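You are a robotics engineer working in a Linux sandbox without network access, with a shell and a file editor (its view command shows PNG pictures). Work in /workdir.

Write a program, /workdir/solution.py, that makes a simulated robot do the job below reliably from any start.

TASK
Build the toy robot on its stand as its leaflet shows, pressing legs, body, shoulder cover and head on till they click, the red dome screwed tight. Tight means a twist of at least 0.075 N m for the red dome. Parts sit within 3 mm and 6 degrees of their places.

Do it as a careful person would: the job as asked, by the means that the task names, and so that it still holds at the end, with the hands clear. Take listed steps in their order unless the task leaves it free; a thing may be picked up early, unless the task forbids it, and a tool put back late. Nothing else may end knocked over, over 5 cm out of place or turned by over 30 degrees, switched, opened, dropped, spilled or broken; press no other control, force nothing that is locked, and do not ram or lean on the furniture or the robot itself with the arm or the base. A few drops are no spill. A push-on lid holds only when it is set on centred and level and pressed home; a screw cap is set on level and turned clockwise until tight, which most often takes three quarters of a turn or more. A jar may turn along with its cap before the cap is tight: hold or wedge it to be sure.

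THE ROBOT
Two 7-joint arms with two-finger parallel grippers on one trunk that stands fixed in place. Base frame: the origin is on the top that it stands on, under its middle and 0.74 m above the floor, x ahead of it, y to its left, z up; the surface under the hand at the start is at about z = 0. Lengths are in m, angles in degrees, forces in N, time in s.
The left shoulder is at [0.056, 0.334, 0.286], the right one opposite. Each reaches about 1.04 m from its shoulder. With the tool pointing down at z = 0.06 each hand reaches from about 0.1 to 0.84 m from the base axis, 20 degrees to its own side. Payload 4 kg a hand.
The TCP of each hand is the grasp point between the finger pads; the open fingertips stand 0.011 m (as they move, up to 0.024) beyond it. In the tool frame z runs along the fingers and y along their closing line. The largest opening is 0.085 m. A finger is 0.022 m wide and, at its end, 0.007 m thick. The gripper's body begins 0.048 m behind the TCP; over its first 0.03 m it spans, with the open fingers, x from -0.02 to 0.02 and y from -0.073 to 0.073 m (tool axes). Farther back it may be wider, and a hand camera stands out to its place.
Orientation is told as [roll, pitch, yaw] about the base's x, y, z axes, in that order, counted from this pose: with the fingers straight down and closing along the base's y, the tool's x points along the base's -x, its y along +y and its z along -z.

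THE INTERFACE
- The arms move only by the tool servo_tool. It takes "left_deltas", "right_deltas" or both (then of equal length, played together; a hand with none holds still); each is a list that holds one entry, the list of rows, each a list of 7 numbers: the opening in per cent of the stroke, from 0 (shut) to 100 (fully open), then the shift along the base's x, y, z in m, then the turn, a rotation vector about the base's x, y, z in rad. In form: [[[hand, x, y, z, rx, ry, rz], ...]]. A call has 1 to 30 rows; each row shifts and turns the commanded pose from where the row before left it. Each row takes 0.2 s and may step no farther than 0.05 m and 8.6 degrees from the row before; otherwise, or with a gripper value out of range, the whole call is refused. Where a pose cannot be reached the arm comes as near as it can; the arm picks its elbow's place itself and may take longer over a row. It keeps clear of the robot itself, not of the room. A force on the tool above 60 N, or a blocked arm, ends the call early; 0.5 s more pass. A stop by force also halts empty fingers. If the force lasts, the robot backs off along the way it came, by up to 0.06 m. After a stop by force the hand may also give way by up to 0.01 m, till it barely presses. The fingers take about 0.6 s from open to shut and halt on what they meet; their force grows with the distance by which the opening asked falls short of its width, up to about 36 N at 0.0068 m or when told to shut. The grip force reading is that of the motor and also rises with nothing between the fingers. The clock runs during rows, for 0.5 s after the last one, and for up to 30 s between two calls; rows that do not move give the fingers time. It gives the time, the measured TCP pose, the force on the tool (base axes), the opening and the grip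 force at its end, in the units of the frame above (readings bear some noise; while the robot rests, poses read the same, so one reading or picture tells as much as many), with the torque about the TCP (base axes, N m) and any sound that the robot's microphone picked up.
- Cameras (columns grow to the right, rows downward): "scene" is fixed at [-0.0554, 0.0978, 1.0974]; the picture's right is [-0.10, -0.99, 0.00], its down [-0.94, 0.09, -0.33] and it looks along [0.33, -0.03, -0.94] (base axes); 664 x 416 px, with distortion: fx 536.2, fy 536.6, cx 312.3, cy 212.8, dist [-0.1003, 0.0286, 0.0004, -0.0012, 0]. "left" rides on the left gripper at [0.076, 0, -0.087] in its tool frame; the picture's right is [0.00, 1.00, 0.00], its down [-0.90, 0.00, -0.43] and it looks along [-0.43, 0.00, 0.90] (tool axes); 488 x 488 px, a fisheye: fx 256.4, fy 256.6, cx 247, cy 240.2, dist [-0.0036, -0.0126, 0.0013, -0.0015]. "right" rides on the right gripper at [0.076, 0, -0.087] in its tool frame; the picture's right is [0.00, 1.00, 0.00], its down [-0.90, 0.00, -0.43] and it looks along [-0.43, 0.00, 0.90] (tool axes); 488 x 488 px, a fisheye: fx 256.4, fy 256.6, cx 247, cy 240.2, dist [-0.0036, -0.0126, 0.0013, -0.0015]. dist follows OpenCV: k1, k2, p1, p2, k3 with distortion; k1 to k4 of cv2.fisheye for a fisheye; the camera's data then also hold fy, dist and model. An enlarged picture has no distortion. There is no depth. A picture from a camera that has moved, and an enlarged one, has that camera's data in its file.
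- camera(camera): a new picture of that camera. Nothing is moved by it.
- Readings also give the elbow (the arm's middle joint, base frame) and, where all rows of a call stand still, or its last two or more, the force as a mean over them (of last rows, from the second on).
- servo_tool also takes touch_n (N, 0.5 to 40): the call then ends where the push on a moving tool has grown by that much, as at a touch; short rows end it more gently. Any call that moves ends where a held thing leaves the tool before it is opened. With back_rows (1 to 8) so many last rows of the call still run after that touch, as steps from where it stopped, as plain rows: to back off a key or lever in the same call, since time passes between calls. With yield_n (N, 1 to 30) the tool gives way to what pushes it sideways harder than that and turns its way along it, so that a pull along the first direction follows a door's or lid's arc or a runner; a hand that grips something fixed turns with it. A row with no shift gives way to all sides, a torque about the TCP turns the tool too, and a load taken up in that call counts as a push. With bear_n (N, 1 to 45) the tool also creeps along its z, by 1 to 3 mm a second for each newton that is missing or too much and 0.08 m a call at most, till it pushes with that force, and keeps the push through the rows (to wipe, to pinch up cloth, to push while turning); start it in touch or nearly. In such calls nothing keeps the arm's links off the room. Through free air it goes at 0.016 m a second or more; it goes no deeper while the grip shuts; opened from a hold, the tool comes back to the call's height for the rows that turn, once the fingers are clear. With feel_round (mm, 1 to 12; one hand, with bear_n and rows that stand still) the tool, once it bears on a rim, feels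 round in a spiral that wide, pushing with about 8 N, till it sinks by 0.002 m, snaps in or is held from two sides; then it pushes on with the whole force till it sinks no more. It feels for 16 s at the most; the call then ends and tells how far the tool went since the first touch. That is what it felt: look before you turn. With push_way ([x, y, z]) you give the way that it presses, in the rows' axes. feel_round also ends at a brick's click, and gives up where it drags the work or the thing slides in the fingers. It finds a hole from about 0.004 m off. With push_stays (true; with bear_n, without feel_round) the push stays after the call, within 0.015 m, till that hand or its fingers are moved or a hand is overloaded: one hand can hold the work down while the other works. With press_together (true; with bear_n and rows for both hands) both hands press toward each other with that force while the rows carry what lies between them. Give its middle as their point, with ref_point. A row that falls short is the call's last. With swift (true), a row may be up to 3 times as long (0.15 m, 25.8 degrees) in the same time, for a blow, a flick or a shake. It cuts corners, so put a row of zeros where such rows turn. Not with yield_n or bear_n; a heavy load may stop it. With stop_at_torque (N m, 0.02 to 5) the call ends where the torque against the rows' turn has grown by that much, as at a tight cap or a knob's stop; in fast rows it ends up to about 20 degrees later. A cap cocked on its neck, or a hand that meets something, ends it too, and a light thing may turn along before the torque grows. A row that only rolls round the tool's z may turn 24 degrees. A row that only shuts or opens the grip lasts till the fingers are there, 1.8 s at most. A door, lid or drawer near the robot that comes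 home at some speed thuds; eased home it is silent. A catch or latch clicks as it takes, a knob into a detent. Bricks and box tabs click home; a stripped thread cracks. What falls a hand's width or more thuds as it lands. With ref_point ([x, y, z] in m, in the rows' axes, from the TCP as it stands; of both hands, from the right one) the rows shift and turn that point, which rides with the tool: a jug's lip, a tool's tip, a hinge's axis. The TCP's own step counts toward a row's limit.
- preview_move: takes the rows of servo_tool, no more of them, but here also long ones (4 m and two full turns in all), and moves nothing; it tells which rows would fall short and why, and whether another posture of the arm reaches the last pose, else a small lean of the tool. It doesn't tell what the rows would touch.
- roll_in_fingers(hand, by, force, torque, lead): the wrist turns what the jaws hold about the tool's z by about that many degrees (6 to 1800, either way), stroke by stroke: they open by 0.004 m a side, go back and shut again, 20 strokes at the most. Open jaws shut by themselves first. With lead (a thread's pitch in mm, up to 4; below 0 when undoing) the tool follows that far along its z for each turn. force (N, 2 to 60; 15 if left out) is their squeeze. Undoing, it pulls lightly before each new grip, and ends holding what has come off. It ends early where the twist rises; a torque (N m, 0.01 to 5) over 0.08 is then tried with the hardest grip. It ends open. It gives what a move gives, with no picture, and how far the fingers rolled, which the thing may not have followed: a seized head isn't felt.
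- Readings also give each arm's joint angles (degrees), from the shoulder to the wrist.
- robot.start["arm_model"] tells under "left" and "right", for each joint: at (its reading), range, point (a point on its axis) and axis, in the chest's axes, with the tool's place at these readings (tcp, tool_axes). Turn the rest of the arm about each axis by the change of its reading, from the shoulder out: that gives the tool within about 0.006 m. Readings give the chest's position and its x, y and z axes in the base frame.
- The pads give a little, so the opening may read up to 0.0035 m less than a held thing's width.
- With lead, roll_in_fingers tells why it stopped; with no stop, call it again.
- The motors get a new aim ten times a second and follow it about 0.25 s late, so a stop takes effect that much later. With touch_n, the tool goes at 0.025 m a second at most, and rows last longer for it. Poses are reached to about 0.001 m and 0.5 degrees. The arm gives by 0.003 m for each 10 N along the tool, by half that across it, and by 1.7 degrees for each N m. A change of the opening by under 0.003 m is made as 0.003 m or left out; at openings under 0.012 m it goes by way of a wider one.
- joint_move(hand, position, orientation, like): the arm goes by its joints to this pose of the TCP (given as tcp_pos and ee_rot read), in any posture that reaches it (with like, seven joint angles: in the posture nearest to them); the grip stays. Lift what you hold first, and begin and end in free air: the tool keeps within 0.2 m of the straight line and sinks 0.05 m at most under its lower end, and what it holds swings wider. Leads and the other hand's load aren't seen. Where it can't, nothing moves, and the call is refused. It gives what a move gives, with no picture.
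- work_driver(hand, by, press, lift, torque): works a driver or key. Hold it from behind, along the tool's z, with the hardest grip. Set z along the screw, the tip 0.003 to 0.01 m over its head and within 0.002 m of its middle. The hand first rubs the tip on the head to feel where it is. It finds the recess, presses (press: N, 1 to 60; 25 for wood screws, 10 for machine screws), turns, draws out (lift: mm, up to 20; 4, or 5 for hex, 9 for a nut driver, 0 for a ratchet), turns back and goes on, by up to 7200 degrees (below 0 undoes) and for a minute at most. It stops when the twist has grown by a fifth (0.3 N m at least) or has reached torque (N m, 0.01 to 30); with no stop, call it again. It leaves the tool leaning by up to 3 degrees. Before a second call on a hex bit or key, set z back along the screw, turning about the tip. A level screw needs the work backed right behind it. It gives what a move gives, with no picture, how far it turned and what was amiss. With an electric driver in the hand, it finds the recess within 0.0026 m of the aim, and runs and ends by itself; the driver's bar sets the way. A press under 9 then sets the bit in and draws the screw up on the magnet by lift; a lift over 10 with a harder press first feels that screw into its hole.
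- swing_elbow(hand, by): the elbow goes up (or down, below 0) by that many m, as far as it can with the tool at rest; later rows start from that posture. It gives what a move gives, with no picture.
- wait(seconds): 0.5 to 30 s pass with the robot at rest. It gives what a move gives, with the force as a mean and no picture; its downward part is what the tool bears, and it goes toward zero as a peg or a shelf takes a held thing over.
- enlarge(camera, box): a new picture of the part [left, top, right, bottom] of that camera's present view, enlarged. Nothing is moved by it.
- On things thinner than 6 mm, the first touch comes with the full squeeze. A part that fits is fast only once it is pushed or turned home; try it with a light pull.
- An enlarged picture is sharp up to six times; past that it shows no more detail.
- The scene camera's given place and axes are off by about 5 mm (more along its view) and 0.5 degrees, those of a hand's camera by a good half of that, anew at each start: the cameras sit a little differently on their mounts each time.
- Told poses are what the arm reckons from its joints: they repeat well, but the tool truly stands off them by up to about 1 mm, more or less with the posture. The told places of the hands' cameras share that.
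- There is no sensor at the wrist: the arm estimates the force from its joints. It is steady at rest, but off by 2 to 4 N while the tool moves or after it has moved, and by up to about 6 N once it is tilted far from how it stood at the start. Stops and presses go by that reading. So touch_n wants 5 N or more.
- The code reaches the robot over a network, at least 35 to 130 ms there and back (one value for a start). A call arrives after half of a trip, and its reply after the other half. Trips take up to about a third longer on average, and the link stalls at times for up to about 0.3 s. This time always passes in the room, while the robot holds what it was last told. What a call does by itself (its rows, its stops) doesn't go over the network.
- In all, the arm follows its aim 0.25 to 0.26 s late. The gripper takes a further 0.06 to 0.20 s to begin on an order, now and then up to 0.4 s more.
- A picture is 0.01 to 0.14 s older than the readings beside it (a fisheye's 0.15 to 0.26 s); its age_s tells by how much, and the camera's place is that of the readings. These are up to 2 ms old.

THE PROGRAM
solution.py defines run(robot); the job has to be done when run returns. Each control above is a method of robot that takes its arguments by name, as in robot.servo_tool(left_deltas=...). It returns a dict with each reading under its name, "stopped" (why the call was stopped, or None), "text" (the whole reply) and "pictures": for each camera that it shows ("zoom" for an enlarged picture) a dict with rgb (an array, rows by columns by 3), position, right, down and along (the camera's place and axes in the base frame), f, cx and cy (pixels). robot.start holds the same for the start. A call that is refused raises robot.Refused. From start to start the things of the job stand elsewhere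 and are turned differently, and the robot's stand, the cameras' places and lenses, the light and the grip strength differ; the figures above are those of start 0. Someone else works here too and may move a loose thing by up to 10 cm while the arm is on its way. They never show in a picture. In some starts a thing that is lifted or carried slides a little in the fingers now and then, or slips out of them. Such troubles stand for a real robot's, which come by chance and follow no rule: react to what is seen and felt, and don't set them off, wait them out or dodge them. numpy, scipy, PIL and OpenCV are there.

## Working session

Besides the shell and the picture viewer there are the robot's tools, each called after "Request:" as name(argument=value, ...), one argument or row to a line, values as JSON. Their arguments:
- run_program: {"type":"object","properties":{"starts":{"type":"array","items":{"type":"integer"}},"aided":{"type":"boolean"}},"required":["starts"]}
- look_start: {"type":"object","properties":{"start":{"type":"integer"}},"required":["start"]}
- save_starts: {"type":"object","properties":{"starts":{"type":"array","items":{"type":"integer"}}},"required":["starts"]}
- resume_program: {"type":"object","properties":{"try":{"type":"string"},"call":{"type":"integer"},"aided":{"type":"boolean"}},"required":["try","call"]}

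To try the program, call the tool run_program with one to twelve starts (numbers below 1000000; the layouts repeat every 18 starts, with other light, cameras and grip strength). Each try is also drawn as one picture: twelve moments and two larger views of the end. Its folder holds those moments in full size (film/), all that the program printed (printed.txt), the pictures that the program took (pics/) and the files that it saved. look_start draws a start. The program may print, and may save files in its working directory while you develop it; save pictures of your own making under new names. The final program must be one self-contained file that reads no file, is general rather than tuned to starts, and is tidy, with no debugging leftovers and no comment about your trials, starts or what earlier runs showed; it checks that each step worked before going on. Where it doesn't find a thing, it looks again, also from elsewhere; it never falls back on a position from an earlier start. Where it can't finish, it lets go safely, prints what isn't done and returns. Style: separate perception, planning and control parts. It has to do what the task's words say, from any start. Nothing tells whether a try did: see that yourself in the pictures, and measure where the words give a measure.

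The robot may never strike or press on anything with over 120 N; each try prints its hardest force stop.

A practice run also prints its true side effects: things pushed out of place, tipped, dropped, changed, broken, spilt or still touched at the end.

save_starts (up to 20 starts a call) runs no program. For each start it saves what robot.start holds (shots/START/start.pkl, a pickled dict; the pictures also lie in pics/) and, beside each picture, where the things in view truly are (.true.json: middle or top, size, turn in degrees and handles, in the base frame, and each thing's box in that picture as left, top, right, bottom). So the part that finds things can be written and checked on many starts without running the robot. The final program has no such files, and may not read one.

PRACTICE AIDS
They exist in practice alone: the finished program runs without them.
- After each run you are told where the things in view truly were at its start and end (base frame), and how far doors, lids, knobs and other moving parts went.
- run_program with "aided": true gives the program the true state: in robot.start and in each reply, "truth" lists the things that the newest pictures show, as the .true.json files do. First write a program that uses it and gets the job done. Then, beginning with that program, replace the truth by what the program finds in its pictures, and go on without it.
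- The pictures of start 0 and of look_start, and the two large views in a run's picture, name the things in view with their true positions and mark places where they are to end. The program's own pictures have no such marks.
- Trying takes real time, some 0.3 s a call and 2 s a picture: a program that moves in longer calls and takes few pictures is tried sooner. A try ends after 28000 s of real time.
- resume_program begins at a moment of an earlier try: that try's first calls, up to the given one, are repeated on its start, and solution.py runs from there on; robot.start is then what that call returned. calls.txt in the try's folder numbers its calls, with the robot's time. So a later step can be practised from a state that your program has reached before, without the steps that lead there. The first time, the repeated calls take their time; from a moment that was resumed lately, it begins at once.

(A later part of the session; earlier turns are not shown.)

```bash
cd /workdir/dev; wc -l *.py; cat mk.sh; cat c_track.py
```

```text
   179 a_geometry.py
   100 b_models.py
   194 b_shapes.py
   200 c_fit.py
   453 c_search.py
    83 c_track.py
   258 d_kinematics.py
    91 devfit.py
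    24 dv.py
    80 e_grasps.py
   426 e_plan.py
     7 ed.py
   159 f_hand.py
    11 fake.py
   216 g_crew.py
   360 h_build.py
    45 lib0.py
    10 show.py
    14 t_cal.py
    28 t_detect.py
    19 t_diag.py
    19 t_fail.py
    29 t_hold.py
    13 t_hold2.py
    13 t_miss.py
    20 t_pick.py
    35 t_plan.py
    15 t_view.py
    25 tri.py
    58 x_dev.py
    81 x_hooks.py
    40 x_survey.py
  3305 total
#!/bin/bash
# mk.sh [state file to resume from] [extra dev file]
cd /workdir/dev
cat a_geometry.py b_shapes.py b_models.py c_fit.py c_search.py c_track.py d_kinematics.py e_grasps.py e_plan.py f_hand.py g_crew.py h_build.py x_hooks.py $2 > ../solution.py
echo "RESUME = '$1'" >> ../solution.py
python3 -m pyflakes ../solution.py 2>/dev/null | grep -v "imported but unused"; python3 -c "compile(open('/workdir/solution.py').read(),'s','exec')"


# ======================================================================================================================
# Perception: keeping track of things that have been found
# ======================================================================================================================

def sure(thing):
    return thing.share > SURE.get(thing.kind, 0.45)


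def refit(thing, views, others, prior, spread=0.002):
    """The thing where the views show it, near where it is believed to be."""
    blockers = boxes_of(others)
    T = fit(thing.shape, thing.pose, views, blockers, spread, prior)[0]
    return Thing(thing.kind, T, evidence(thing.shape, T, views, blockers)[0])


def reconsider(thing, views, others):
    """The best fit of the thing and of the poses that look like its own."""
    def weight(option):
        return evidence(option.shape, option.pose, views, boxes_of(others))[1]

    poses = lookalikes(thing.shape, thing.pose)
    poses = poses[poses[:, 2, 2] > 0.99] if thing.kind in FURNISHINGS else poses
    return max((refit(Thing(thing.kind, T), views, others, resting(thing.kind), 0.003) for T in poses), key=weight)


def toy_on(stand, parts):
    """The stand with the parts that are built on it, as one thing."""
    SHAPES['toy'] = Shape(*[piece.moved(inverse(stand.pose) @ thing.pose) for thing in [stand, *parts]
                            for piece in thing.shape.pieces], step=3.0)
    return Thing('toy', stand.pose)


def nearby(thing, views, others, random):
    """The best fit of the thing within a few centimetres."""
    T = jiggled(thing.shape, np.repeat(thing.pose[None], 40000, 0), 0.01, 20, random, thing.kind in FURNISHINGS)
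    return max([thing, *best_fits(thing.kind, T, views, others, random, 1, 60)], key=lambda option: option.share)


def showing(things, view, others):
    """The share of the things' edges that a view shows just where they are believed to be, and their number."""
    found, expected = np.sum([edges_found(thing.shape, thing.pose, view, boxes_of(others)) for thing in things], 0)
    return found / (expected + 8), found


class Watch:
    """Follows a held thing, which can only slide and turn between the pads, by comparing views with a first one."""

    def __init__(self, thing, tool, view, others):
        self.others = others
        self.first, self.view = self.refined(thing, tool, view), view

    def refined(self, thing, tool, view):
        prior, sight = belief(0.001, (0.7, 2.0, 0.7), tool[:3, :3]), unit(thing.middle - view.eye)
        prior[:3, :3] += np.outer(sight, sight) / (0.05 * MM) ** 2
        found = refit(thing, [view], self.others, prior)
        return found if showing([found], view, self.others)[0] > 0.25 else thing

    def rivals(self, thing, tool, view):
        """The slid and turned poses that suit the view best."""
        axes, centre, shape = tool[:3, :3], tool[:3, 3], thing.shape
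        slides = np.stack(np.meshgrid(np.arange(-15, 16), 0, np.arange(-15, 16)), -1).reshape(-1, 3) * MM @ axes.T
        R = turn(axes[:, 1], np.arange(-39.0, 40, 3))[:, None]
        T = pose(R, centre + slides - R @ centre).reshape(-1, 4, 4) @ thing.pose
        prior = belief((0.003, 0.001, 0.003), (0.3, 5.0, 0.3), axes)
        return [refit(Thing(thing.kind, each), [view], self.others, prior, 0.0015)
                for each in distinct(shape, T[np.argsort(-resemblance(shape, T, [view]))[:400]], 6, 0.003, 6)]

    def locate(self, thing, tool, view):
        """The thing where the view shows it; another pose has to suit this view better and the first one worse."""
        found = self.refined(thing, tool, view)
        now, then = showing([found], view, self.others), showing([self.first], self.view, self.others)
        if now[0] < 0.92 * then[0]:
            rival = max(self.rivals(found, tool, view), key=lambda each: showing([each], view, self.others)[1])
            earlier = Thing(thing.kind, self.first.pose @ inverse(found.pose) @ rival.pose)
            gain = showing([rival], view, self.others)[1] / (now[1] + 2)
            loss = showing([earlier], self.view, self.others)[1] / (then[1] + 2)
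            note('rival', np.round(now, 2), np.round(then, 2), f'{gain:.2f} {loss:.2f} {apart(thing.shape, rival.pose, found.pose) / MM:.1f}')
            if gain > 1.08 and gain > 1.35 * loss:
                self.first, self.view = rival, view
                return rival
        return found
```

```bash
cd /workdir/dev; cat h_build.py
```

```text
# ======================================================================================================================
# Control: taking, putting down and fitting one part
# ======================================================================================================================

TWIST, PRESS, CLICK = 0.12, 14.0, 30.0
SURROUNDINGS = Boxes.spanning((-0.04, 0.04, -0.04, 0.04, -0.02, 0.01)).corners()


class Astray(Setback):
    """What a part is to be fitted to is not where it should be."""


class Fitter:
    """The handling of single parts; each move is checked by sight or touch."""

    def __init__(self, crew, scout):
        self.crew, self.scout, self.bench = crew, scout, crew.bench

    def grip(self, part, pick):
        """Goes to a part, makes sure that it is still there and closes the fingers on it."""
        hand, width = self.crew.engage(pick.arm.side), grasps_of(part.shape).widths[pick.grasp]
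        part.pose = pick.pose
        if not self.crew.travel(hand, pick.posture):
            raise Setback(f'there is no way to the {part.kind}')
        views = self.scout.side_views(hand, [part], part.middle) + [hand.look_at(part.hull)]
        found = refit(part, views, self.bench.others(part), belief(0.001, 0.7))
        hook('take', self, part, found, views, pick, width)
        if found.share < min(0.4, 0.7 * part.share) or apart(part.shape, found.pose, part.pose) > 0.006:
            raise Setback(f'the {part.kind} is no longer where it was')
        part.become(found)
        tool, start, hand.opening = part.pose @ pick.hold, hand.tool, width + PLAY
        if hand.approach(tool, -tool[:3, 2], (0.045, 0.03)) and hand.approach(tool, -tool[:3, 2], (0.015, 0), 0.004, 8):
            hand.set_opening(0.0)
            off = inverse(tool) @ hand.tool
            note('gripped', hand.width, width, off[:3, 3] / MM, np.degrees(rotvec(off[:3, :3])))
            if max(width - 0.005, 0.0012) < hand.width < width + 0.002:
                hand.hold = pick.hold @ pose(rot(rotvec(off[:3, :3]) * EY), off[:3, 3] * (1 - EY))
                return hand
            hand.set_opening(max(width, hand.width) + PLAY)
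        hand.glide(start, 0.012)
        raise Setback(f'the fingers did not get a proper hold of the {part.kind}')

    def take(self, part, pick):
        hand = self.grip(part, pick)
        hand.load = part
        if hand.glide(shifted(hand.tool, STANDOFF * EZ), 0.01)['stopped']:
            raise Setback(f'the {part.kind} did not come up')
        self.check_hold(hand, hand.hold)

    def check_hold(self, hand, planned, view=None, least=0.0):
        """Sees whether the load has shifted in the fingers by more than the least, and too far from the plan."""
        part, view = hand.load, view or hand.look_at(hand.load.hull)
        found = in_fingers(part, hand.tool, view, self.bench.others(part))
        hook('hold', self, hand, found, view)
        if apart(part.shape, found.pose, part.pose) > least:
            part.pose, hand.hold = found.pose, inverse(found.pose) @ hand.tool
        if apart(part.shape, part.pose, hand.tool @ inverse(planned)) > 0.005:
            raise Setback(f'the {part.kind} slid in the fingers')

    def let_go(self, hand):
        """Opens the fingers a little and draws the hand back."""
        hand.load = None
        hand.set_opening(min(hand.width + PLAY, STROKE))
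        tool = hand.tool
        hand.glide(shifted(tool, -STANDOFF * tool[:3, 2]), 0.012)

    def shove(self, part, push):
        """Slides a part along with the shut fingers."""
        hand = self.crew.engage(push.arm.side)
        if not self.crew.travel(hand, push.posture):
            raise Setback(f'there is no way to the {part.kind}')
        hand.set_opening(0.0)
        back = -push.tool[:3, 2]
        if hand.approach(push.tool, back, (0.03,)) and hand.approach(push.tool, back, (0.01, 0), 0.004, 8):
            hand.approach(push.tool, push.way, (1,), 0.003)
            part.pose = shifted(part.pose, (hand.tool - push.tool)[:3, 3] * (1 - EZ) - 0.004 * unit(push.way))
            hand.glide(shifted(hand.tool, -0.003 * unit(push.way)))
        note('shoved', push.way / MM, (hand.tool - push.tool)[:3, 3] / MM)
        hand.glide(shifted(hand.tool, STANDOFF * back), 0.012)

    def deliver(self, hand, itinerary, pick, aside=False):
        """Brings the load to the best place for it; gives the seat if that was one."""
        part, planned = hand.load, hand.hold
        placing = itinerary.destination(pick._replace(hold=planned, posture=hand.posture), aside)
        if placing is None or not self.crew.travel(hand, placing.posture):
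            raise Setback(f'the {part.kind} cannot be put anywhere')
        hook('placing', self, hand, placing)
        hover = hand.tool
        try:
            self.check_hold(hand, planned)
            (self.insert if placing.seat else self.put_down)(hand, placing, planned)
        except Setback as setback:
            if isinstance(setback, Slip):
                part.pose, part.share = placing.pose, 0.1
            hand.glide(shifted(hand.tool, (hover - hand.tool)[2, 3] * EZ), 0.01)
            raise
        return placing.seat

    def put_down(self, hand, placing, planned):
        part = hand.load
        if not hand.approach(placing.pose @ hand.hold, EZ, (0.012,)):
            self.bench.clutter = Boxes.join([self.bench.clutter, part.shape.boxes.at(placing.pose)])
            raise Setback(f'something lies where the {part.kind} was to go')
        self.check_hold(hand, planned)
        if hand.approach(placing.pose @ hand.hold, EZ, (0.006,)):
            hand.approach(placing.pose @ hand.hold, EZ, (-0.002,), 0.001, 5)
        note('put down', (part.pose - placing.pose)[:3, 3] / MM, hand.reading('contact_force'))
        self.let_go(hand)
        part.pose = placing.pose

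    def insert(self, hand, placing, planned):
        """Measures the seat, feels the load into it and lets go."""
        part, seat, doubt = hand.load, placing.seat, Doubt()
        for _ in range(5):
            views, hover = self.scout.side_views(hand, seat.hosts, seat.mouths.mean(0)), hand.tool
            self.measure(seat, part, views, belief((0.002, 0.002, 0.001), (1.0, 1.0, 2.0)), 0.003)
            if hand.approach(placing.pose @ hand.hold, EZ, (seat.joint.entry + 0.008,)):
                if self.feel_in(hand, placing, planned, views, doubt):
                    break
            hand.glide(hover, 0.01)
        else:
            raise Astray(f'the {part.kind} does not go in')
        if part.kind == 'dome':
            self.screw(hand, seat)
        self.let_go(hand)
        part.pose = placing.pose

    def measure(self, seat, part, views, prior, spread):
        """Brings the poses of a seat's hosts up to date."""
        for host in seat.hosts if views else ():
            found = refit(host, views, self.bench.others(host, part), prior, spread)
            hook('host', self, host, found, views)
            if found.share < 0.25:
                raise Astray(f'the {host.kind} is not where it should be')
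            host.become(found)

    def feel_in(self, hand, placing, planned, views, doubt):
        """Lowers the load onto its seat, spot after spot while the hosts stay put; tells whether it went home."""
        part, seat, entry, shown = hand.load, placing.seat, placing.seat.joint.entry, None
        others = self.bench.others(part, *seat.hosts)
        for _ in range(8):
            view = hand.look_at(np.concatenate([part.hull, seat.mouths.mean(0) + SURROUNDINGS]))
            self.check_hold(hand, planned, view, 0.0 if shown is None else 0.0008)
            if shown is None:
                self.measure(seat, part, views + [view], belief(0.001, 1.0), 0.001)
                doubt.renew(unit(seat.mouths.mean(0) - view.eye))
                shown = showing(seat.hosts, view, others + [part])[0]
            elif showing(seat.hosts, view, others + [part])[0] < 0.6 * shown:
                note('host moved')
                break
            home, clicks = placing.pose @ hand.hold, hand.clicks
            tool = shifted(home, doubt.likeliest())
            if hand.approach(tool, EZ, (entry + 0.008, entry + 0.005)):
                hand.approach(tool, EZ, (entry + 0.0025, placing.drop or -0.003), 0.001, 6)
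            landing = (hand.tool - home)[:3, 3]
            note('probe', doubt.likeliest()[:2] / MM, landing / MM, 'entry', entry / MM, f'shown {shown:.2f}')
            if landing[2] < entry - 0.003 and self.press_home(hand, home, placing, clicks):
                return True
            doubt.rule_out(landing)
            hand.glide(shifted(hand.tool, max(entry + 0.008 - (hand.tool - home)[2, 3], 0.004) * EZ), 0.005)
        return False

    def press_home(self, hand, home, placing, clicks):
        """Presses a load that has entered its seat till it clicks or is down; tells whether it got there."""
        def height():
            return (hand.tool - home)[2, 3] - placing.drop

        clicking = placing.seat.joint.clicks
        if hand.load.kind == 'dome' or not (clicking or height() > 0.001):
            return True
        for force in (CLICK, 1.3 * CLICK) if clicking else (PRESS,):
            reply = hand.play(np.zeros((10, 6)), bear_n=force, push_way=[0, 0, -1])
            note('press', force, reply['stopped'], (hand.tool - home)[:3, 3] / MM, hand.reading('contact_force'))
            if hand.clicks > clicks:
                return True
        return height() < 0.003

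    def screw(self, hand, seat):
        """Turns the dome down from straight above until the twist has twice shown it to be tight."""
        hand.load, place, tight = None, np.r_[seat.mouths[0, :2], hand.tool[2, 3] - 0.002], 0
        hand.set_opening(hand.width + PLAY)
        for _ in range(6):
            hand.approach(pose(align(hand.tool[:3, 2], -EZ) @ hand.tool[:3, :3], place), EZ, (0.004, 0.002, 0))
            reply = hand.call(hand.robot.roll_in_fingers, hand=hand.side, by=720, force=15, torque=TWIST, lead=1.0)
            note('screw', (hand.tool[:3, 3] - place) / MM, reply['stopped'], reply.get('fingers rolled'), hand.width)
            hand.opening, tight = hand.width, tight + ('twist' in (reply['stopped'] or ''))
            if tight == 2:
                return
        raise Setback('the dome does not come tight')

    def straighten(self, part, pick, bearing):
        """Turns a seated part to a bearing, past it both ways so that what it sits on comes round, too."""
        hand = self.grip(part, pick)
        level = part.pose
        for degrees in (3.5, -3.5, 0.0):
            R = turn(EZ, bearing + degrees - heading(level[:3, 0]))
            part.pose = pose(R @ level[:3, :3], level[:3, 3])
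            hand.glide(part.pose @ hand.hold)
        self.let_go(hand)


# ======================================================================================================================
# Control: the job, step by step
# ======================================================================================================================

class Builder:
    """Works through the leaflet and takes a step up again after a setback."""

    PATIENCE = 16

    def __init__(self, robot):
        self.bench = Bench()
        self.crew = Crew(robot, self.bench)
        self.scout, self.arms = Scout(self.crew), list(self.crew.arms.values())
        self.fitter, self.fitted = Fitter(self.crew, self.scout), {kind: [] for kind in LEAFLET}
        self.handlings, self.failed, self.doubtful = collections.Counter(), collections.defaultdict(list), False

    def undone(self):
        return [kind for kind in LEAFLET if len(self.fitted[kind]) < COUNTS[kind]]

    def step(self):
        """The kind of part that is next, and how many of them are fitted."""
        kind = (self.undone() or ['stand'])[0]
        return kind, len(self.fitted[kind])

    def postures(self):
        return {side: hand.posture for side, hand in self.crew.hands.items()}

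    def build(self):
        if not self.bench.things:
            self.scout.survey()
        self.fitted['stand'] = self.bench.of_kind('stand')
        while self.undone() or self.doubtful:
            kind, _ = step = self.step()
            if self.handlings[step] > self.PATIENCE:
                raise Setback(f'the {kind} could not be fitted')
            hook('step', self, kind)
            self.handlings[step] += 1
            try:
                if self.doubtful:
                    self.review()
                else:
                    self.advance(kind, self.handlings[step] - 1)
                    self.doubtful = not self.undone()
            except Setback as setback:
                print('Setback:', setback)
                self.doubtful |= isinstance(setback, (Astray, Slip))

    def loose(self, kind):
        """The loose parts of a kind; one that has not been seen yet stands in as lost."""
        if len(self.bench.of_kind(kind)) < COUNTS[kind]:
            self.bench.things.append(Thing(kind, pose(p=(0.3, 0.2, -0.2)), 0.0))
        return [part for part in self.bench.of_kind(kind) if part not in self.fitted[kind]]

    def advance(self, kind, handled):
        """Brings a part of this kind to its seat, or to a place from which it can be gripped better."""
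        joint, hemmed = LEAFLET[kind], []
        for part in filter(self.scout.examine, self.loose(kind)):
            seats = [seat for seat in seats_on(kind, joint, self.fitted[joint.host])
                     if not seat.taken(kind, self.bench, part)]
            for seat in seats:
                if not joint.clicks and kind != 'dome' and seat.holds(part):
                    return self.tick_off(part, seat)
            itinerary = Itinerary(self.bench, self.arms, part, seats, REGRASP + handled, self.failed[kind])
            pick = itinerary.pick(part.pose, self.postures(), self.crew.active)
            if pick:
                return self.handle(part, itinerary, pick, seats)
            hemmed.append(part)
        self.failed[kind].clear()
        for part in hemmed:
            push = shove_for(self.bench, self.arms, part, self.postures())
            if push:
                return self.fitter.shove(part, push)
        self.handlings[self.step()] += 3
        raise Setback(f'no {kind} was found that can be gripped')

    def handle(self, part, itinerary, pick, seats):
        hand = self.crew.hands[pick.arm.side]
        self.bench.things.sort(key=lambda thing: thing is not part)
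        self.failed[part.kind].append(pick)
        try:
            self.fitter.take(part, pick)
            seat = self.fitter.deliver(hand, itinerary, pick)
        finally:
            self.set_aside(hand, itinerary, pick)
        self.failed[part.kind].pop()
        if seat in seats:
            views = self.scout.side_views(hand, [part], part.middle) + [hand.look_at(part.hull)]
            if not (self.is_seated(part, views) or seat.joint.clicks or part.kind == 'dome'):
                raise Setback(f'the {part.kind} does not sit in its place')
            self.tick_off(part, seat)

    def tick_off(self, part, seat):
        part.pose = part.shape.likest(part.pose, seat.pose)
        self.fitted[part.kind].append(part)
        if part.kind == 'dome':
            self.straighten()

    def set_aside(self, hand, itinerary, pick):
        """Puts down what the hand still holds."""
        for _ in range(3):
            try:
                if hand.load:
                    hand.rest()
                    self.fitter.deliver(hand, itinerary, pick, aside=True)
            except Setback as setback:
                print('Setback:', setback)
        if hand.load:
            hand.glide(shifted(hand.tool, -hand.load.hull[:, 2].min() * EZ), 0.005, touch_n=5)
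            self.fitter.let_go(hand)

    def is_seated(self, part, views):
        found = refit(part, views, self.bench.others(part), belief(0.002, 2.0), 0.004)
        hook('seated', self, part, found, views)
        if found.share < 0.25 or np.linalg.norm(found.middle - part.middle) > 0.004:
            return False
        part.become(found)
        return True

    def straighten(self):
        """Turns the toy, which the dome's twist has taken along as far as its joints have play, to face the front."""
        (head,), seats = self.fitted['head'], seats_on('head', LEAFLET['head'], self.fitted['cover'])
        pick = Itinerary(self.bench, self.arms, head, seats, DEAD_END).pick(head.pose, self.postures(), self.crew.active)
        if pick:
            self.fitter.straighten(head, pick, heading(self.fitted['stand'][0].pose[:3, 0]))

    def review(self):
        """Finds the stand again with what is built on it; a part that has come off it counts as loose again."""
        stand, parts = self.fitted['stand'][0], [part for kind in LEAFLET for part in self.fitted[kind]]
        toy = toy_on(stand, parts)
        if not self.scout.examine(toy, [stand, *parts]):
            self.handlings[self.step()] += 3
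            raise Astray('the stand was not found')
        for thing in [*parts, stand]:
            thing.pose = toy.pose @ inverse(stand.pose) @ thing.pose
        for part in parts:
            joint = LEAFLET[part.kind]
            if not (joint.clicks or self.fitted.get(joint.keeper)):
                if not self.is_seated(part, self.scout.views_of(part, heading(stand.pose[:3, 1]))):
                    self.fitted[part.kind].remove(part)
        self.doubtful = False

    def finish(self):
        """Takes the hands away and tells what is not done."""
        if self.undone():
            print('Not done:', ', '.join(self.undone()))
        if self.crew.active:
            self.crew.park(self.crew.hands[self.crew.active])


def run(robot):
    builder = Builder(robot)
    for stage in (builder.build, builder.finish):
        try:
            stage()
        except Setback as setback:
            print('Given up:', setback)
    hook('end', builder)
```

```bash
cd /workdir/dev; cat f_hand.py g_crew.py
```

```text
# ======================================================================================================================
# Control: one arm with its gripper and camera
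# ======================================================================================================================

class Setback(Exception):
    """A step did not go as planned."""


class Refusal(Setback):
    """The robot would not make a move."""


class Slip(Setback):
    """The load has left the fingers."""


def rows_between(start, goal, pace):
    """Equal steps from one tool pose straight to another."""
    shift, spin = goal[:3, 3] - start[:3, 3], rotvec(goal[:3, :3] @ start[:3, :3].T)
    count = int(max(np.linalg.norm(shift) / pace, np.linalg.norm(spin) / 0.12)) + 1
    return [np.r_[shift, spin] / count] * count


class Hand:
    """Sends the calls for one arm; the newest readings are shared by both."""

    def __init__(self, robot, side, readings):
        self.robot, self.side, self.readings = robot, side, readings
        self.chain = Chain(robot.start['arm_model'][side], robot.start['chest position'])
        self.lens, self.mount = robot.start['pictures'][side], Mount()
        self.opening, self.load, self.hold, self.clicks = STROKE, None, np.eye(4), 0

    def call(self, control, **arguments):
        try:
            reply = control(**arguments)
        except self.robot.Refused as why:
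            raise Refusal(str(why)) from why
        self.readings.update(reply)
        self.clicks += 'snap' in str(reply.get('heard'))
        if self.load:
            self.load.pose = self.tool @ inverse(self.hold)
            if self.width < 0.0012:
                part, self.load = self.load, None
                part.pose, part.share = shifted(part.pose, -part.hull[:, 2].min() * EZ), 0.0
                raise Slip(f'the {part.kind} slipped out of the fingers')
        return reply

    def reading(self, name):
        return np.array(self.readings[f'{self.side}_{name}'], float)

    @property
    def posture(self):
        return np.radians(self.reading('joint angles'))

    @property
    def tool(self):
        R = Rotation.from_euler('xyz', self.reading('ee_rot'), degrees=True).as_matrix()
        return pose(R @ TOOL_DOWN, self.reading('tcp_pos'))

    @property
    def width(self):
        return float(self.reading('width'))

    @property
    def boxes(self):
        """The hand and its load in the tool frame."""
        load = self.load.shape.boxes.at(inverse(self.hold)) if self.load else NOTHING
        return Boxes.join([hand_boxes(self.width), load])

    @property
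    def mask(self):
        """What stands in the camera's way, in the tool frame."""
        load = self.load.shape.boxes.at(inverse(self.hold)) if self.load else NOTHING
        return Boxes.join([Boxes.join([finger_boxes(self.width), PALM[:2]]).grown(1.5 * MM), load])

    def rest(self):
        return self.call(self.robot.wait, seconds=0.5)

    def play(self, steps, **options):
        """Plays rows of shifts and turns with the present opening."""
        rows = [[float(np.clip(100 * self.opening / STROKE, 0, 100))] + [float(v) for v in step] for step in steps]
        for first in range(0, len(rows), 30):
            reply = self.call(self.robot.servo_tool, **{self.side + '_deltas': [rows[first:first + 30]]}, **options)
            if reply['stopped']:
                break
        return reply

    def glide(self, goal, pace=0.03, **options):
        """Goes straight to a tool pose, by at most the pace in each row."""
        return self.play(rows_between(self.tool, goal, pace), **options)

    def approach(self, goal, back, gaps, pace=0.005, touch_n=15):
        """Nears a pose along a line and mends its aim at each of the gaps to it; tells whether it met nothing."""
        return not any(self.glide(shifted(goal, gap * back), pace, touch_n=touch_n)['stopped'] for gap in gaps)

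    def set_opening(self, opening):
        self.opening = opening
        return self.play([np.zeros(6)])

    def swing(self, posture):
        """Goes by the joints to a posture; tells whether the arm took about that one."""
        goal = self.chain.forward(posture[None])[2][0]
        turned = Rotation.from_matrix(goal[:3, :3] @ TOOL_DOWN).as_euler('xyz', degrees=True)
        try:
            reply = self.call(self.robot.joint_move, hand=self.side, position=goal[:3, 3].tolist(),
                              orientation=turned.tolist(), like=np.degrees(posture).tolist())
        except Refusal as why:
            note('REFUSED', np.degrees(self.posture).round(), np.degrees(posture).round(), goal[:3, 3], why)
            return self.trace(posture)
        if reply['stopped']:
            raise Setback(f'the {self.side} arm was stopped on its way')
        if np.abs(self.posture - posture).max() > np.radians(20):
            note('POSTURE OFF', np.degrees(self.posture).round(), np.degrees(posture).round())
        return np.abs(self.posture - posture).max() < np.radians(20)

    def trace(self, posture):
        """Leads the tool along the way that a move by the joints would take, for as long as the arm keeps to that."""
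        way = np.linspace(self.posture, posture, int(np.abs(posture - self.posture).sum() / 0.06) + 2)
        if way[0, 5] < np.radians(5) or way[-1, 5] < np.radians(15):
            return False
        tools = self.chain.forward(way)[2]
        for first in range(1, len(way), 6):
            poses = [self.tool, *tools[first:first + 6]]
            if self.play([row for a, b in zip(poses, poses[1:]) for row in rows_between(a, b, 0.04)])['stopped']:
                raise Setback(f'the {self.side} arm was stopped on its way')
            note('trace', (self.tool - poses[-1])[:3, 3] * 1000, np.degrees(self.posture - way[first:first + 6][-1]).round())
            if (np.linalg.norm((self.tool - poses[-1])[:3, 3]) > 0.005
                    or np.abs(self.posture - way[first:first + 6][-1]).max() > np.radians(25)):
                return False
        return True

    def lens_box(self, low, high):
        """The box in the fisheye picture that is enlarged to this window of the image plane."""
        corners = np.array([[(x, y) for x in (low[0], high[0])] for y in (low[1], high[1])])
        radius = np.maximum(np.linalg.norm(corners, axis=-1, keepdims=True), 1e-9)
        bend = np.arctan(radius)
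        bend = bend * (1 + sum(k * bend ** (2 * n + 2) for n, k in enumerate(self.lens['dist'])))
        u, v = np.moveaxis(corners / radius * bend * self.lens['f'] + (self.lens['cx'], self.lens['cy']), -1, 0)
        box = np.round([u[:, 0].max() - 1, v[0].max() - 1, u[:, 1].min() + 1, v[1].min() + 1])
        return np.clip(box, 0, self.lens['rgb'].shape[0]).astype(int).tolist()

    def photograph(self, middle, half, tiles=1):
        """A view of a square window of the image plane, put together from tiles by tiles enlarged pictures."""
        corner, side, pictures = np.array(middle) - half, 2 * half / tiles, []
        for place in itertools.product(range(tiles), repeat=2):
            box = self.lens_box(corner + side * (np.array(place) - 0.02), corner + side * (np.array(place) + 1.02))
            pictures.append(self.call(self.robot.enlarge, camera=self.side, box=box)['pictures']['zoom'])
        hand = Boxes.join([finger_boxes(self.width), PALM[:2]]).grown(1.5 * MM)
        return View(stitch(pictures, corner, 2 * half) if tiles > 1 else pictures[0], self.mount, hand.at(self.tool))

    def look_at(self, points):
        """A view that takes in the points."""
        self.rest()
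        local = (carry(inverse(self.tool), points) - CAMERA_PLACE) @ CAMERA_AXES
        plane = np.clip(local[:, :2] / np.maximum(local[:, 2:], 0.01), -0.9, 0.9)
        half = min(max(np.ptp(plane, axis=0).max() / 2 + 0.06, 0.17), 0.8)
        return self.photograph((plane.min(0) + plane.max(0)) / 2, half, 1 + int(half > 0.5))


class Crew:
    """Moves the two arms clear of everything; one is parked while the other works."""

    def __init__(self, robot, bench):
        readings = dict(robot.start)
        self.bench, self.hands = bench, {side: Hand(robot, side, readings) for side in PARKING}
        chains = {side: hand.chain for side, hand in self.hands.items()}
        self.arms, self.active = {side: Arm(side, chains) for side in chains}, None

    def other(self, hand):
        return next(other for other in self.hands.values() if other is not hand)

    def obstacles(self, hand):
        other = self.other(hand)
        return Boxes.join([self.bench.obstacles(hand.load), other.chain.boxes(other.posture)])

    def engage(self, side):
        """The hand of this side, once the other one is out of its way."""
        hand = self.hands[side]
        if self.active != side:
            self.park(self.other(hand))
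            self.active = side
        return hand

    def park(self, hand):
        if not self.travel(hand, PARKING[hand.side]):
            raise Setback(f'the {hand.side} arm finds no way out')

    def reach(self, hand, tool):
        """Brings the tool to a pose in free air, in an easy posture; tells whether there was a way."""
        obstacles = self.obstacles(hand)
        _, postures, awkward = hand.chain.postures(tool[None])
        costs = 2 * awkward + 0.3 * np.abs(postures - hand.posture).max(1)
        usable = hand.chain.room(postures, obstacles, hand.boxes) > 0.015
        return any(self.travel(hand, q) for q in postures[usable][np.argsort(costs[usable])][:3])

    def travel(self, hand, posture):
        """Goes to a posture by the joints; tells whether there was a way."""
        for attempt in range(4):
            if np.abs(hand.posture - posture).max() < 0.005:
                return True
            router = Router(hand.chain, self.obstacles(hand), hand.boxes, [hand.posture, posture], attempt)
            way = router.route(roundabout=attempt > 1)
            if way is None:
                return False
            if all(map(hand.swing, [q for a, b in zip([hand.posture] + way, way) for q in router.pieces(a, b)])):
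                return True
        return False

    def can_glide(self, hand, goal):
        """Whether the straight way to a tool pose is within reach and well clear."""
        way = hand.chain.follow(hand.posture, shifted(goal, np.linspace(0.8, 0, 5)[:, None] * (hand.tool - goal)[:3, 3]))
        if way is None:
            return False
        gaps = hand.chain.room(way, self.obstacles(hand), hand.boxes)
        return gaps.min() > min(gaps[0] - 0.001, 0.012)


NEARBY = MM * np.array(list(itertools.product(range(-70, 71, 35), range(-70, 71, 35), (0, 40))))


def edges_shown(things, focus, tool, blockers):
    """How many edge points of the things near the focus the camera sees from a tool pose."""
    eye = carry(tool, [CAMERA_PLACE])[0]
    points = np.concatenate([carry(thing.pose, thing.shape.silhouette(carry(inverse(thing.pose), [eye])[0])[1])
                             for thing in things])
    local = (points - eye) @ tool[:3, :3] @ CAMERA_AXES
    points = points[(np.abs(points - focus).max(1) < 0.05) & (np.abs(local[:, :2]).max(1) < 0.75 * local[:, 2])]
    return (~blockers.hide(points, eye)).sum() if len(points) else 0


class Scout:
    """Takes the pictures from which the bench is kept up to date."""

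    ROWS = {'right': ((0.0, 0.22, (0.05, -0.15, -0.35)), (180.0, 0.42, (-0.42, -0.22, -0.02))),
            'left': ((0.0, 0.22, (0.85, 0.65, 0.45, 0.25)), (180.0, 0.42, (0.15, 0.35, 0.55, 0.75, 0.92)))}

    def __init__(self, crew):
        self.crew, self.bench, self.random = crew, crew.bench, np.random.default_rng(1)

    def overhead(self, side, x, y, yaw, lean=7.0):
        """A list with a wide view from high above this spot, or an empty one if it is out of reach."""
        hand = self.crew.engage(side)
        for ahead, spin in itertools.product((0.0, 0.04, -0.04), (0, 25, -25)):
            R = turn(EZ, yaw + spin) @ turn(EY, lean) @ TOOL_DOWN
            if self.crew.reach(hand, pose(R, (x + ahead, y, 0.36) - R @ CAMERA_PLACE)):
                hand.rest()
                return [hand.photograph((0, -0.33), 0.66, 2)]
        return []

    def sweep(self, low=-1.0, high=1.0, shift=0.0, lean=7.0):
        """Wide views of the table between two values of y; leaning more, they show its front and back."""
        return [view for side, rows in self.ROWS.items() for yaw, x, ys in rows for y in ys if low < y < high
                for view in self.overhead(side, x + shift / 3, y + shift, yaw, lean)]

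    def survey(self):
        """Finds everything on the table, and where the cameras sit on their mounts."""
        bench, views = self.bench, self.sweep()
        for hand in self.crew.hands.values():
            hand.mount.cast = colour_cast([view for view in views if view.mount is hand.mount])
        for attempt in range(4):
            views += self.sweep(shift=0.08) if attempt == 2 else []
            things = find_boards(views, self.random)
            if len(things) == 2:
                low, high = np.sort([board.middle for board in things], 0)
                things += seek('stand', views, low - 0.2 * EX, high + 0.2 * EX, things, self.random)
            if len(things) == 3 and things[2].share > 0.3:
                break
        else:
            raise Setback('the stand and the boards were not found')
        calibrate(things, views, np.geomspace(0.002, 0.0004, 4))
        bench.things, stand = things, things[2]
        bench.low, bench.high = np.array([0.02, low[1] - 0.24]), np.array([0.53, high[1] + 0.24])
        for kind, count in COUNTS.items():
            bench.things += seek(kind, views, bench.low, bench.high, bench.things, self.random, count)
        bench.clutter = find_cloths(views, bench.low, bench.high, bench.things)
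        self.find_leaflet(stand.middle[1])
        close = self.views_of(stand, heading(stand.pose[:3, 1]))
        stand.become(reconsider(stand, close, bench.others(stand)))
        other = self.crew.other(self.crew.hands[self.crew.active])
        sample_part = min(bench.of_kind('hip') + bench.of_kind('cover') + bench.of_kind('head') + [stand],
                          key=lambda thing: np.linalg.norm(thing.middle[:2] - other.chain.shoulder[:2] - (0.3, 0)))
        close += self.views_of(sample_part, 0.0, [other.side])
        calibrate([thing for thing in bench.things if sure(thing) or thing.kind in FURNISHINGS], views + close,
                  np.geomspace(0.0015, 0.0004, 4))
        hook('survey', self, views, close)

    def find_leaflet(self, y):
        """Looks ahead for the leaflet, which leans behind the work."""
        hand, views = self.crew.engage('left'), []
        for x, aside in ((0.26, 0.12), (0.26, -0.08)):
            R = turn(EY, -22.0) @ TOOL_DOWN
            if any(self.crew.reach(hand, pose(R, (x + ahead, y + aside, 0.36) - R @ CAMERA_PLACE)) for ahead in (0, 0.04)):
                hand.rest()
                views.append(hand.photograph((0, -0.2), 0.75, 2))
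        rest, yaw, spread = FURNISHINGS['leaflet']
        spots = self.random.uniform((0.42, y - 0.15, 0), (0.56, y + 0.25, 0), (40000, 3))
        T = pose(turn(EZ, yaw + self.random.uniform(-spread, spread, len(spots))), spots) @ rest
        self.bench.things += best_fits('leaflet', T, views, self.bench.things, self.random, 1, 60)
        hook('leaflet', self, views)

    def views_of(self, thing, bearing, sides=None):
        """Close views of a thing from this bearing and from the opposite one, by the hand that is best placed."""
        crew, obstacles, views = self.crew, self.bench.obstacles(thing), []
        distance = max(0.17, 1.05 * thing.shape.size)

        def viewpoint(side, turned):
            return crew.arms[side].viewpoint(thing, bearing + turned, distance, Boxes.join([obstacles, thing.boxes]),
                                             obstacles, crew.hands[side].posture)

        costs = {side: [viewpoint(side, turned)[0] for turned in (0, 180)] for side in sides or crew.hands}
        side = min(costs, key=lambda side: np.minimum(costs[side], 9).sum() + 2.0 * (side != crew.active))
        hand = crew.engage(side)
        hand.set_opening(STROKE)
        for turned in 180 * np.argsort(costs[side]):
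            posture = viewpoint(side, turned)[1]
            if posture is not None and crew.travel(hand, posture):
                views.append(hand.look_at(thing.middle + 1.1 * (thing.hull - thing.middle)))
        return views

    def side_views(self, hand, things, focus):
        """Two views of the things round a focus, from near the hand's place and with the tool turned as it is."""
        tool, others = hand.tool, boxes_of(self.bench.others(hand.load, *things)).grown(-0.6 * MM)
        goals = shifted(tool, NEARBY)
        eyes = carry(goals, [CAMERA_PLACE])[:, 0]
        counts = [edges_shown(things, focus, goal, Boxes.join([hand.mask.at(goal), others])) for goal in goals]
        worth, sights = np.sqrt(counts) / (1 + 3 * np.linalg.norm(NEARBY, axis=1)), unit(focus - eyes)
        pairs = np.triu(np.outer(worth, worth) * np.minimum(np.linalg.norm(sights[:, None] - sights, axis=2), 0.55))
        reachable = functools.cache(lambda k: self.crew.can_glide(hand, goals[k]))
        ranked = zip(*np.unravel_index(np.argsort(-pairs, axis=None), pairs.shape))
        corners = np.concatenate([thing.hull for thing in things])
        corners, views = np.clip(corners, focus - 0.045, focus + 0.045), []
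        for k in next((pair for pair in ranked if all(map(reachable, pair))), ()):
            hand.glide(goals[k])
            views.append(hand.look_at(corners))
            hand.glide(tool)
        return views

    def examine(self, thing, riders=()):
        """Makes sure how a thing lies, and looks for it if it is not there; tells whether it was found."""
        others, last = self.bench.others(thing, *riders), thing.pose
        for attempt in range(int(not thing.share), 4):
            if attempt and not self.search(thing, others, attempt - 1):
                continue
            axis = thing.pose[:3, 2 if abs(thing.pose[2, 1]) > 0.7 else 1]
            views = self.views_of(thing, heading(axis) + 30 * (attempt % 2))
            found = reconsider(thing, views, others) if views else Thing(thing.kind, thing.pose, 0.0)
            if views and not sure(found):
                found = nearby(found, views, others, self.random)
            hook('examine', self, thing, found, views)
            thing.become(found)
            if sure(thing):
                return True
        thing.become(Thing(thing.kind, last, 0.0))
        return False

    def search(self, thing, others, effort):
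        """Looks for a thing round where it was, or with more effort all over the table; tells if it may have seen it."""
        bench, (x, y, _), margin = self.bench, thing.middle, np.array([0.03 + 0.1 * (effort > 1), 0.05 + 0.1 * effort])
        low, high = bench.low - margin, bench.high + margin
        if effort == 0:
            side = 'left' if y > 0 else 'right'
            views = self.overhead(side, max(x - 0.08, 0.15), y, 0) + self.overhead(side, min(x + 0.1, 0.44), y, 180)
            low, high = np.maximum((x - 0.17, y - 0.17), low), np.minimum((x + 0.17, y + 0.17), high)
        else:
            views = self.sweep(low[1], high[1], self.random.uniform(-0.07, 0.07), 30.0 if effort > 1 else 7.0)
        others = [other for other in others if other.kind in FURNISHINGS or sure(other)]
        for found in seek(thing.kind, views, low, high, others, self.random) if views else []:
            hook('search', self, thing, found, views)
            if found.share > 0.15:
                thing.become(found)
                bench.low[1], bench.high[1] = min(bench.low[1], found.middle[1]), max(bench.high[1], found.middle[1])
                return True
        return False
```

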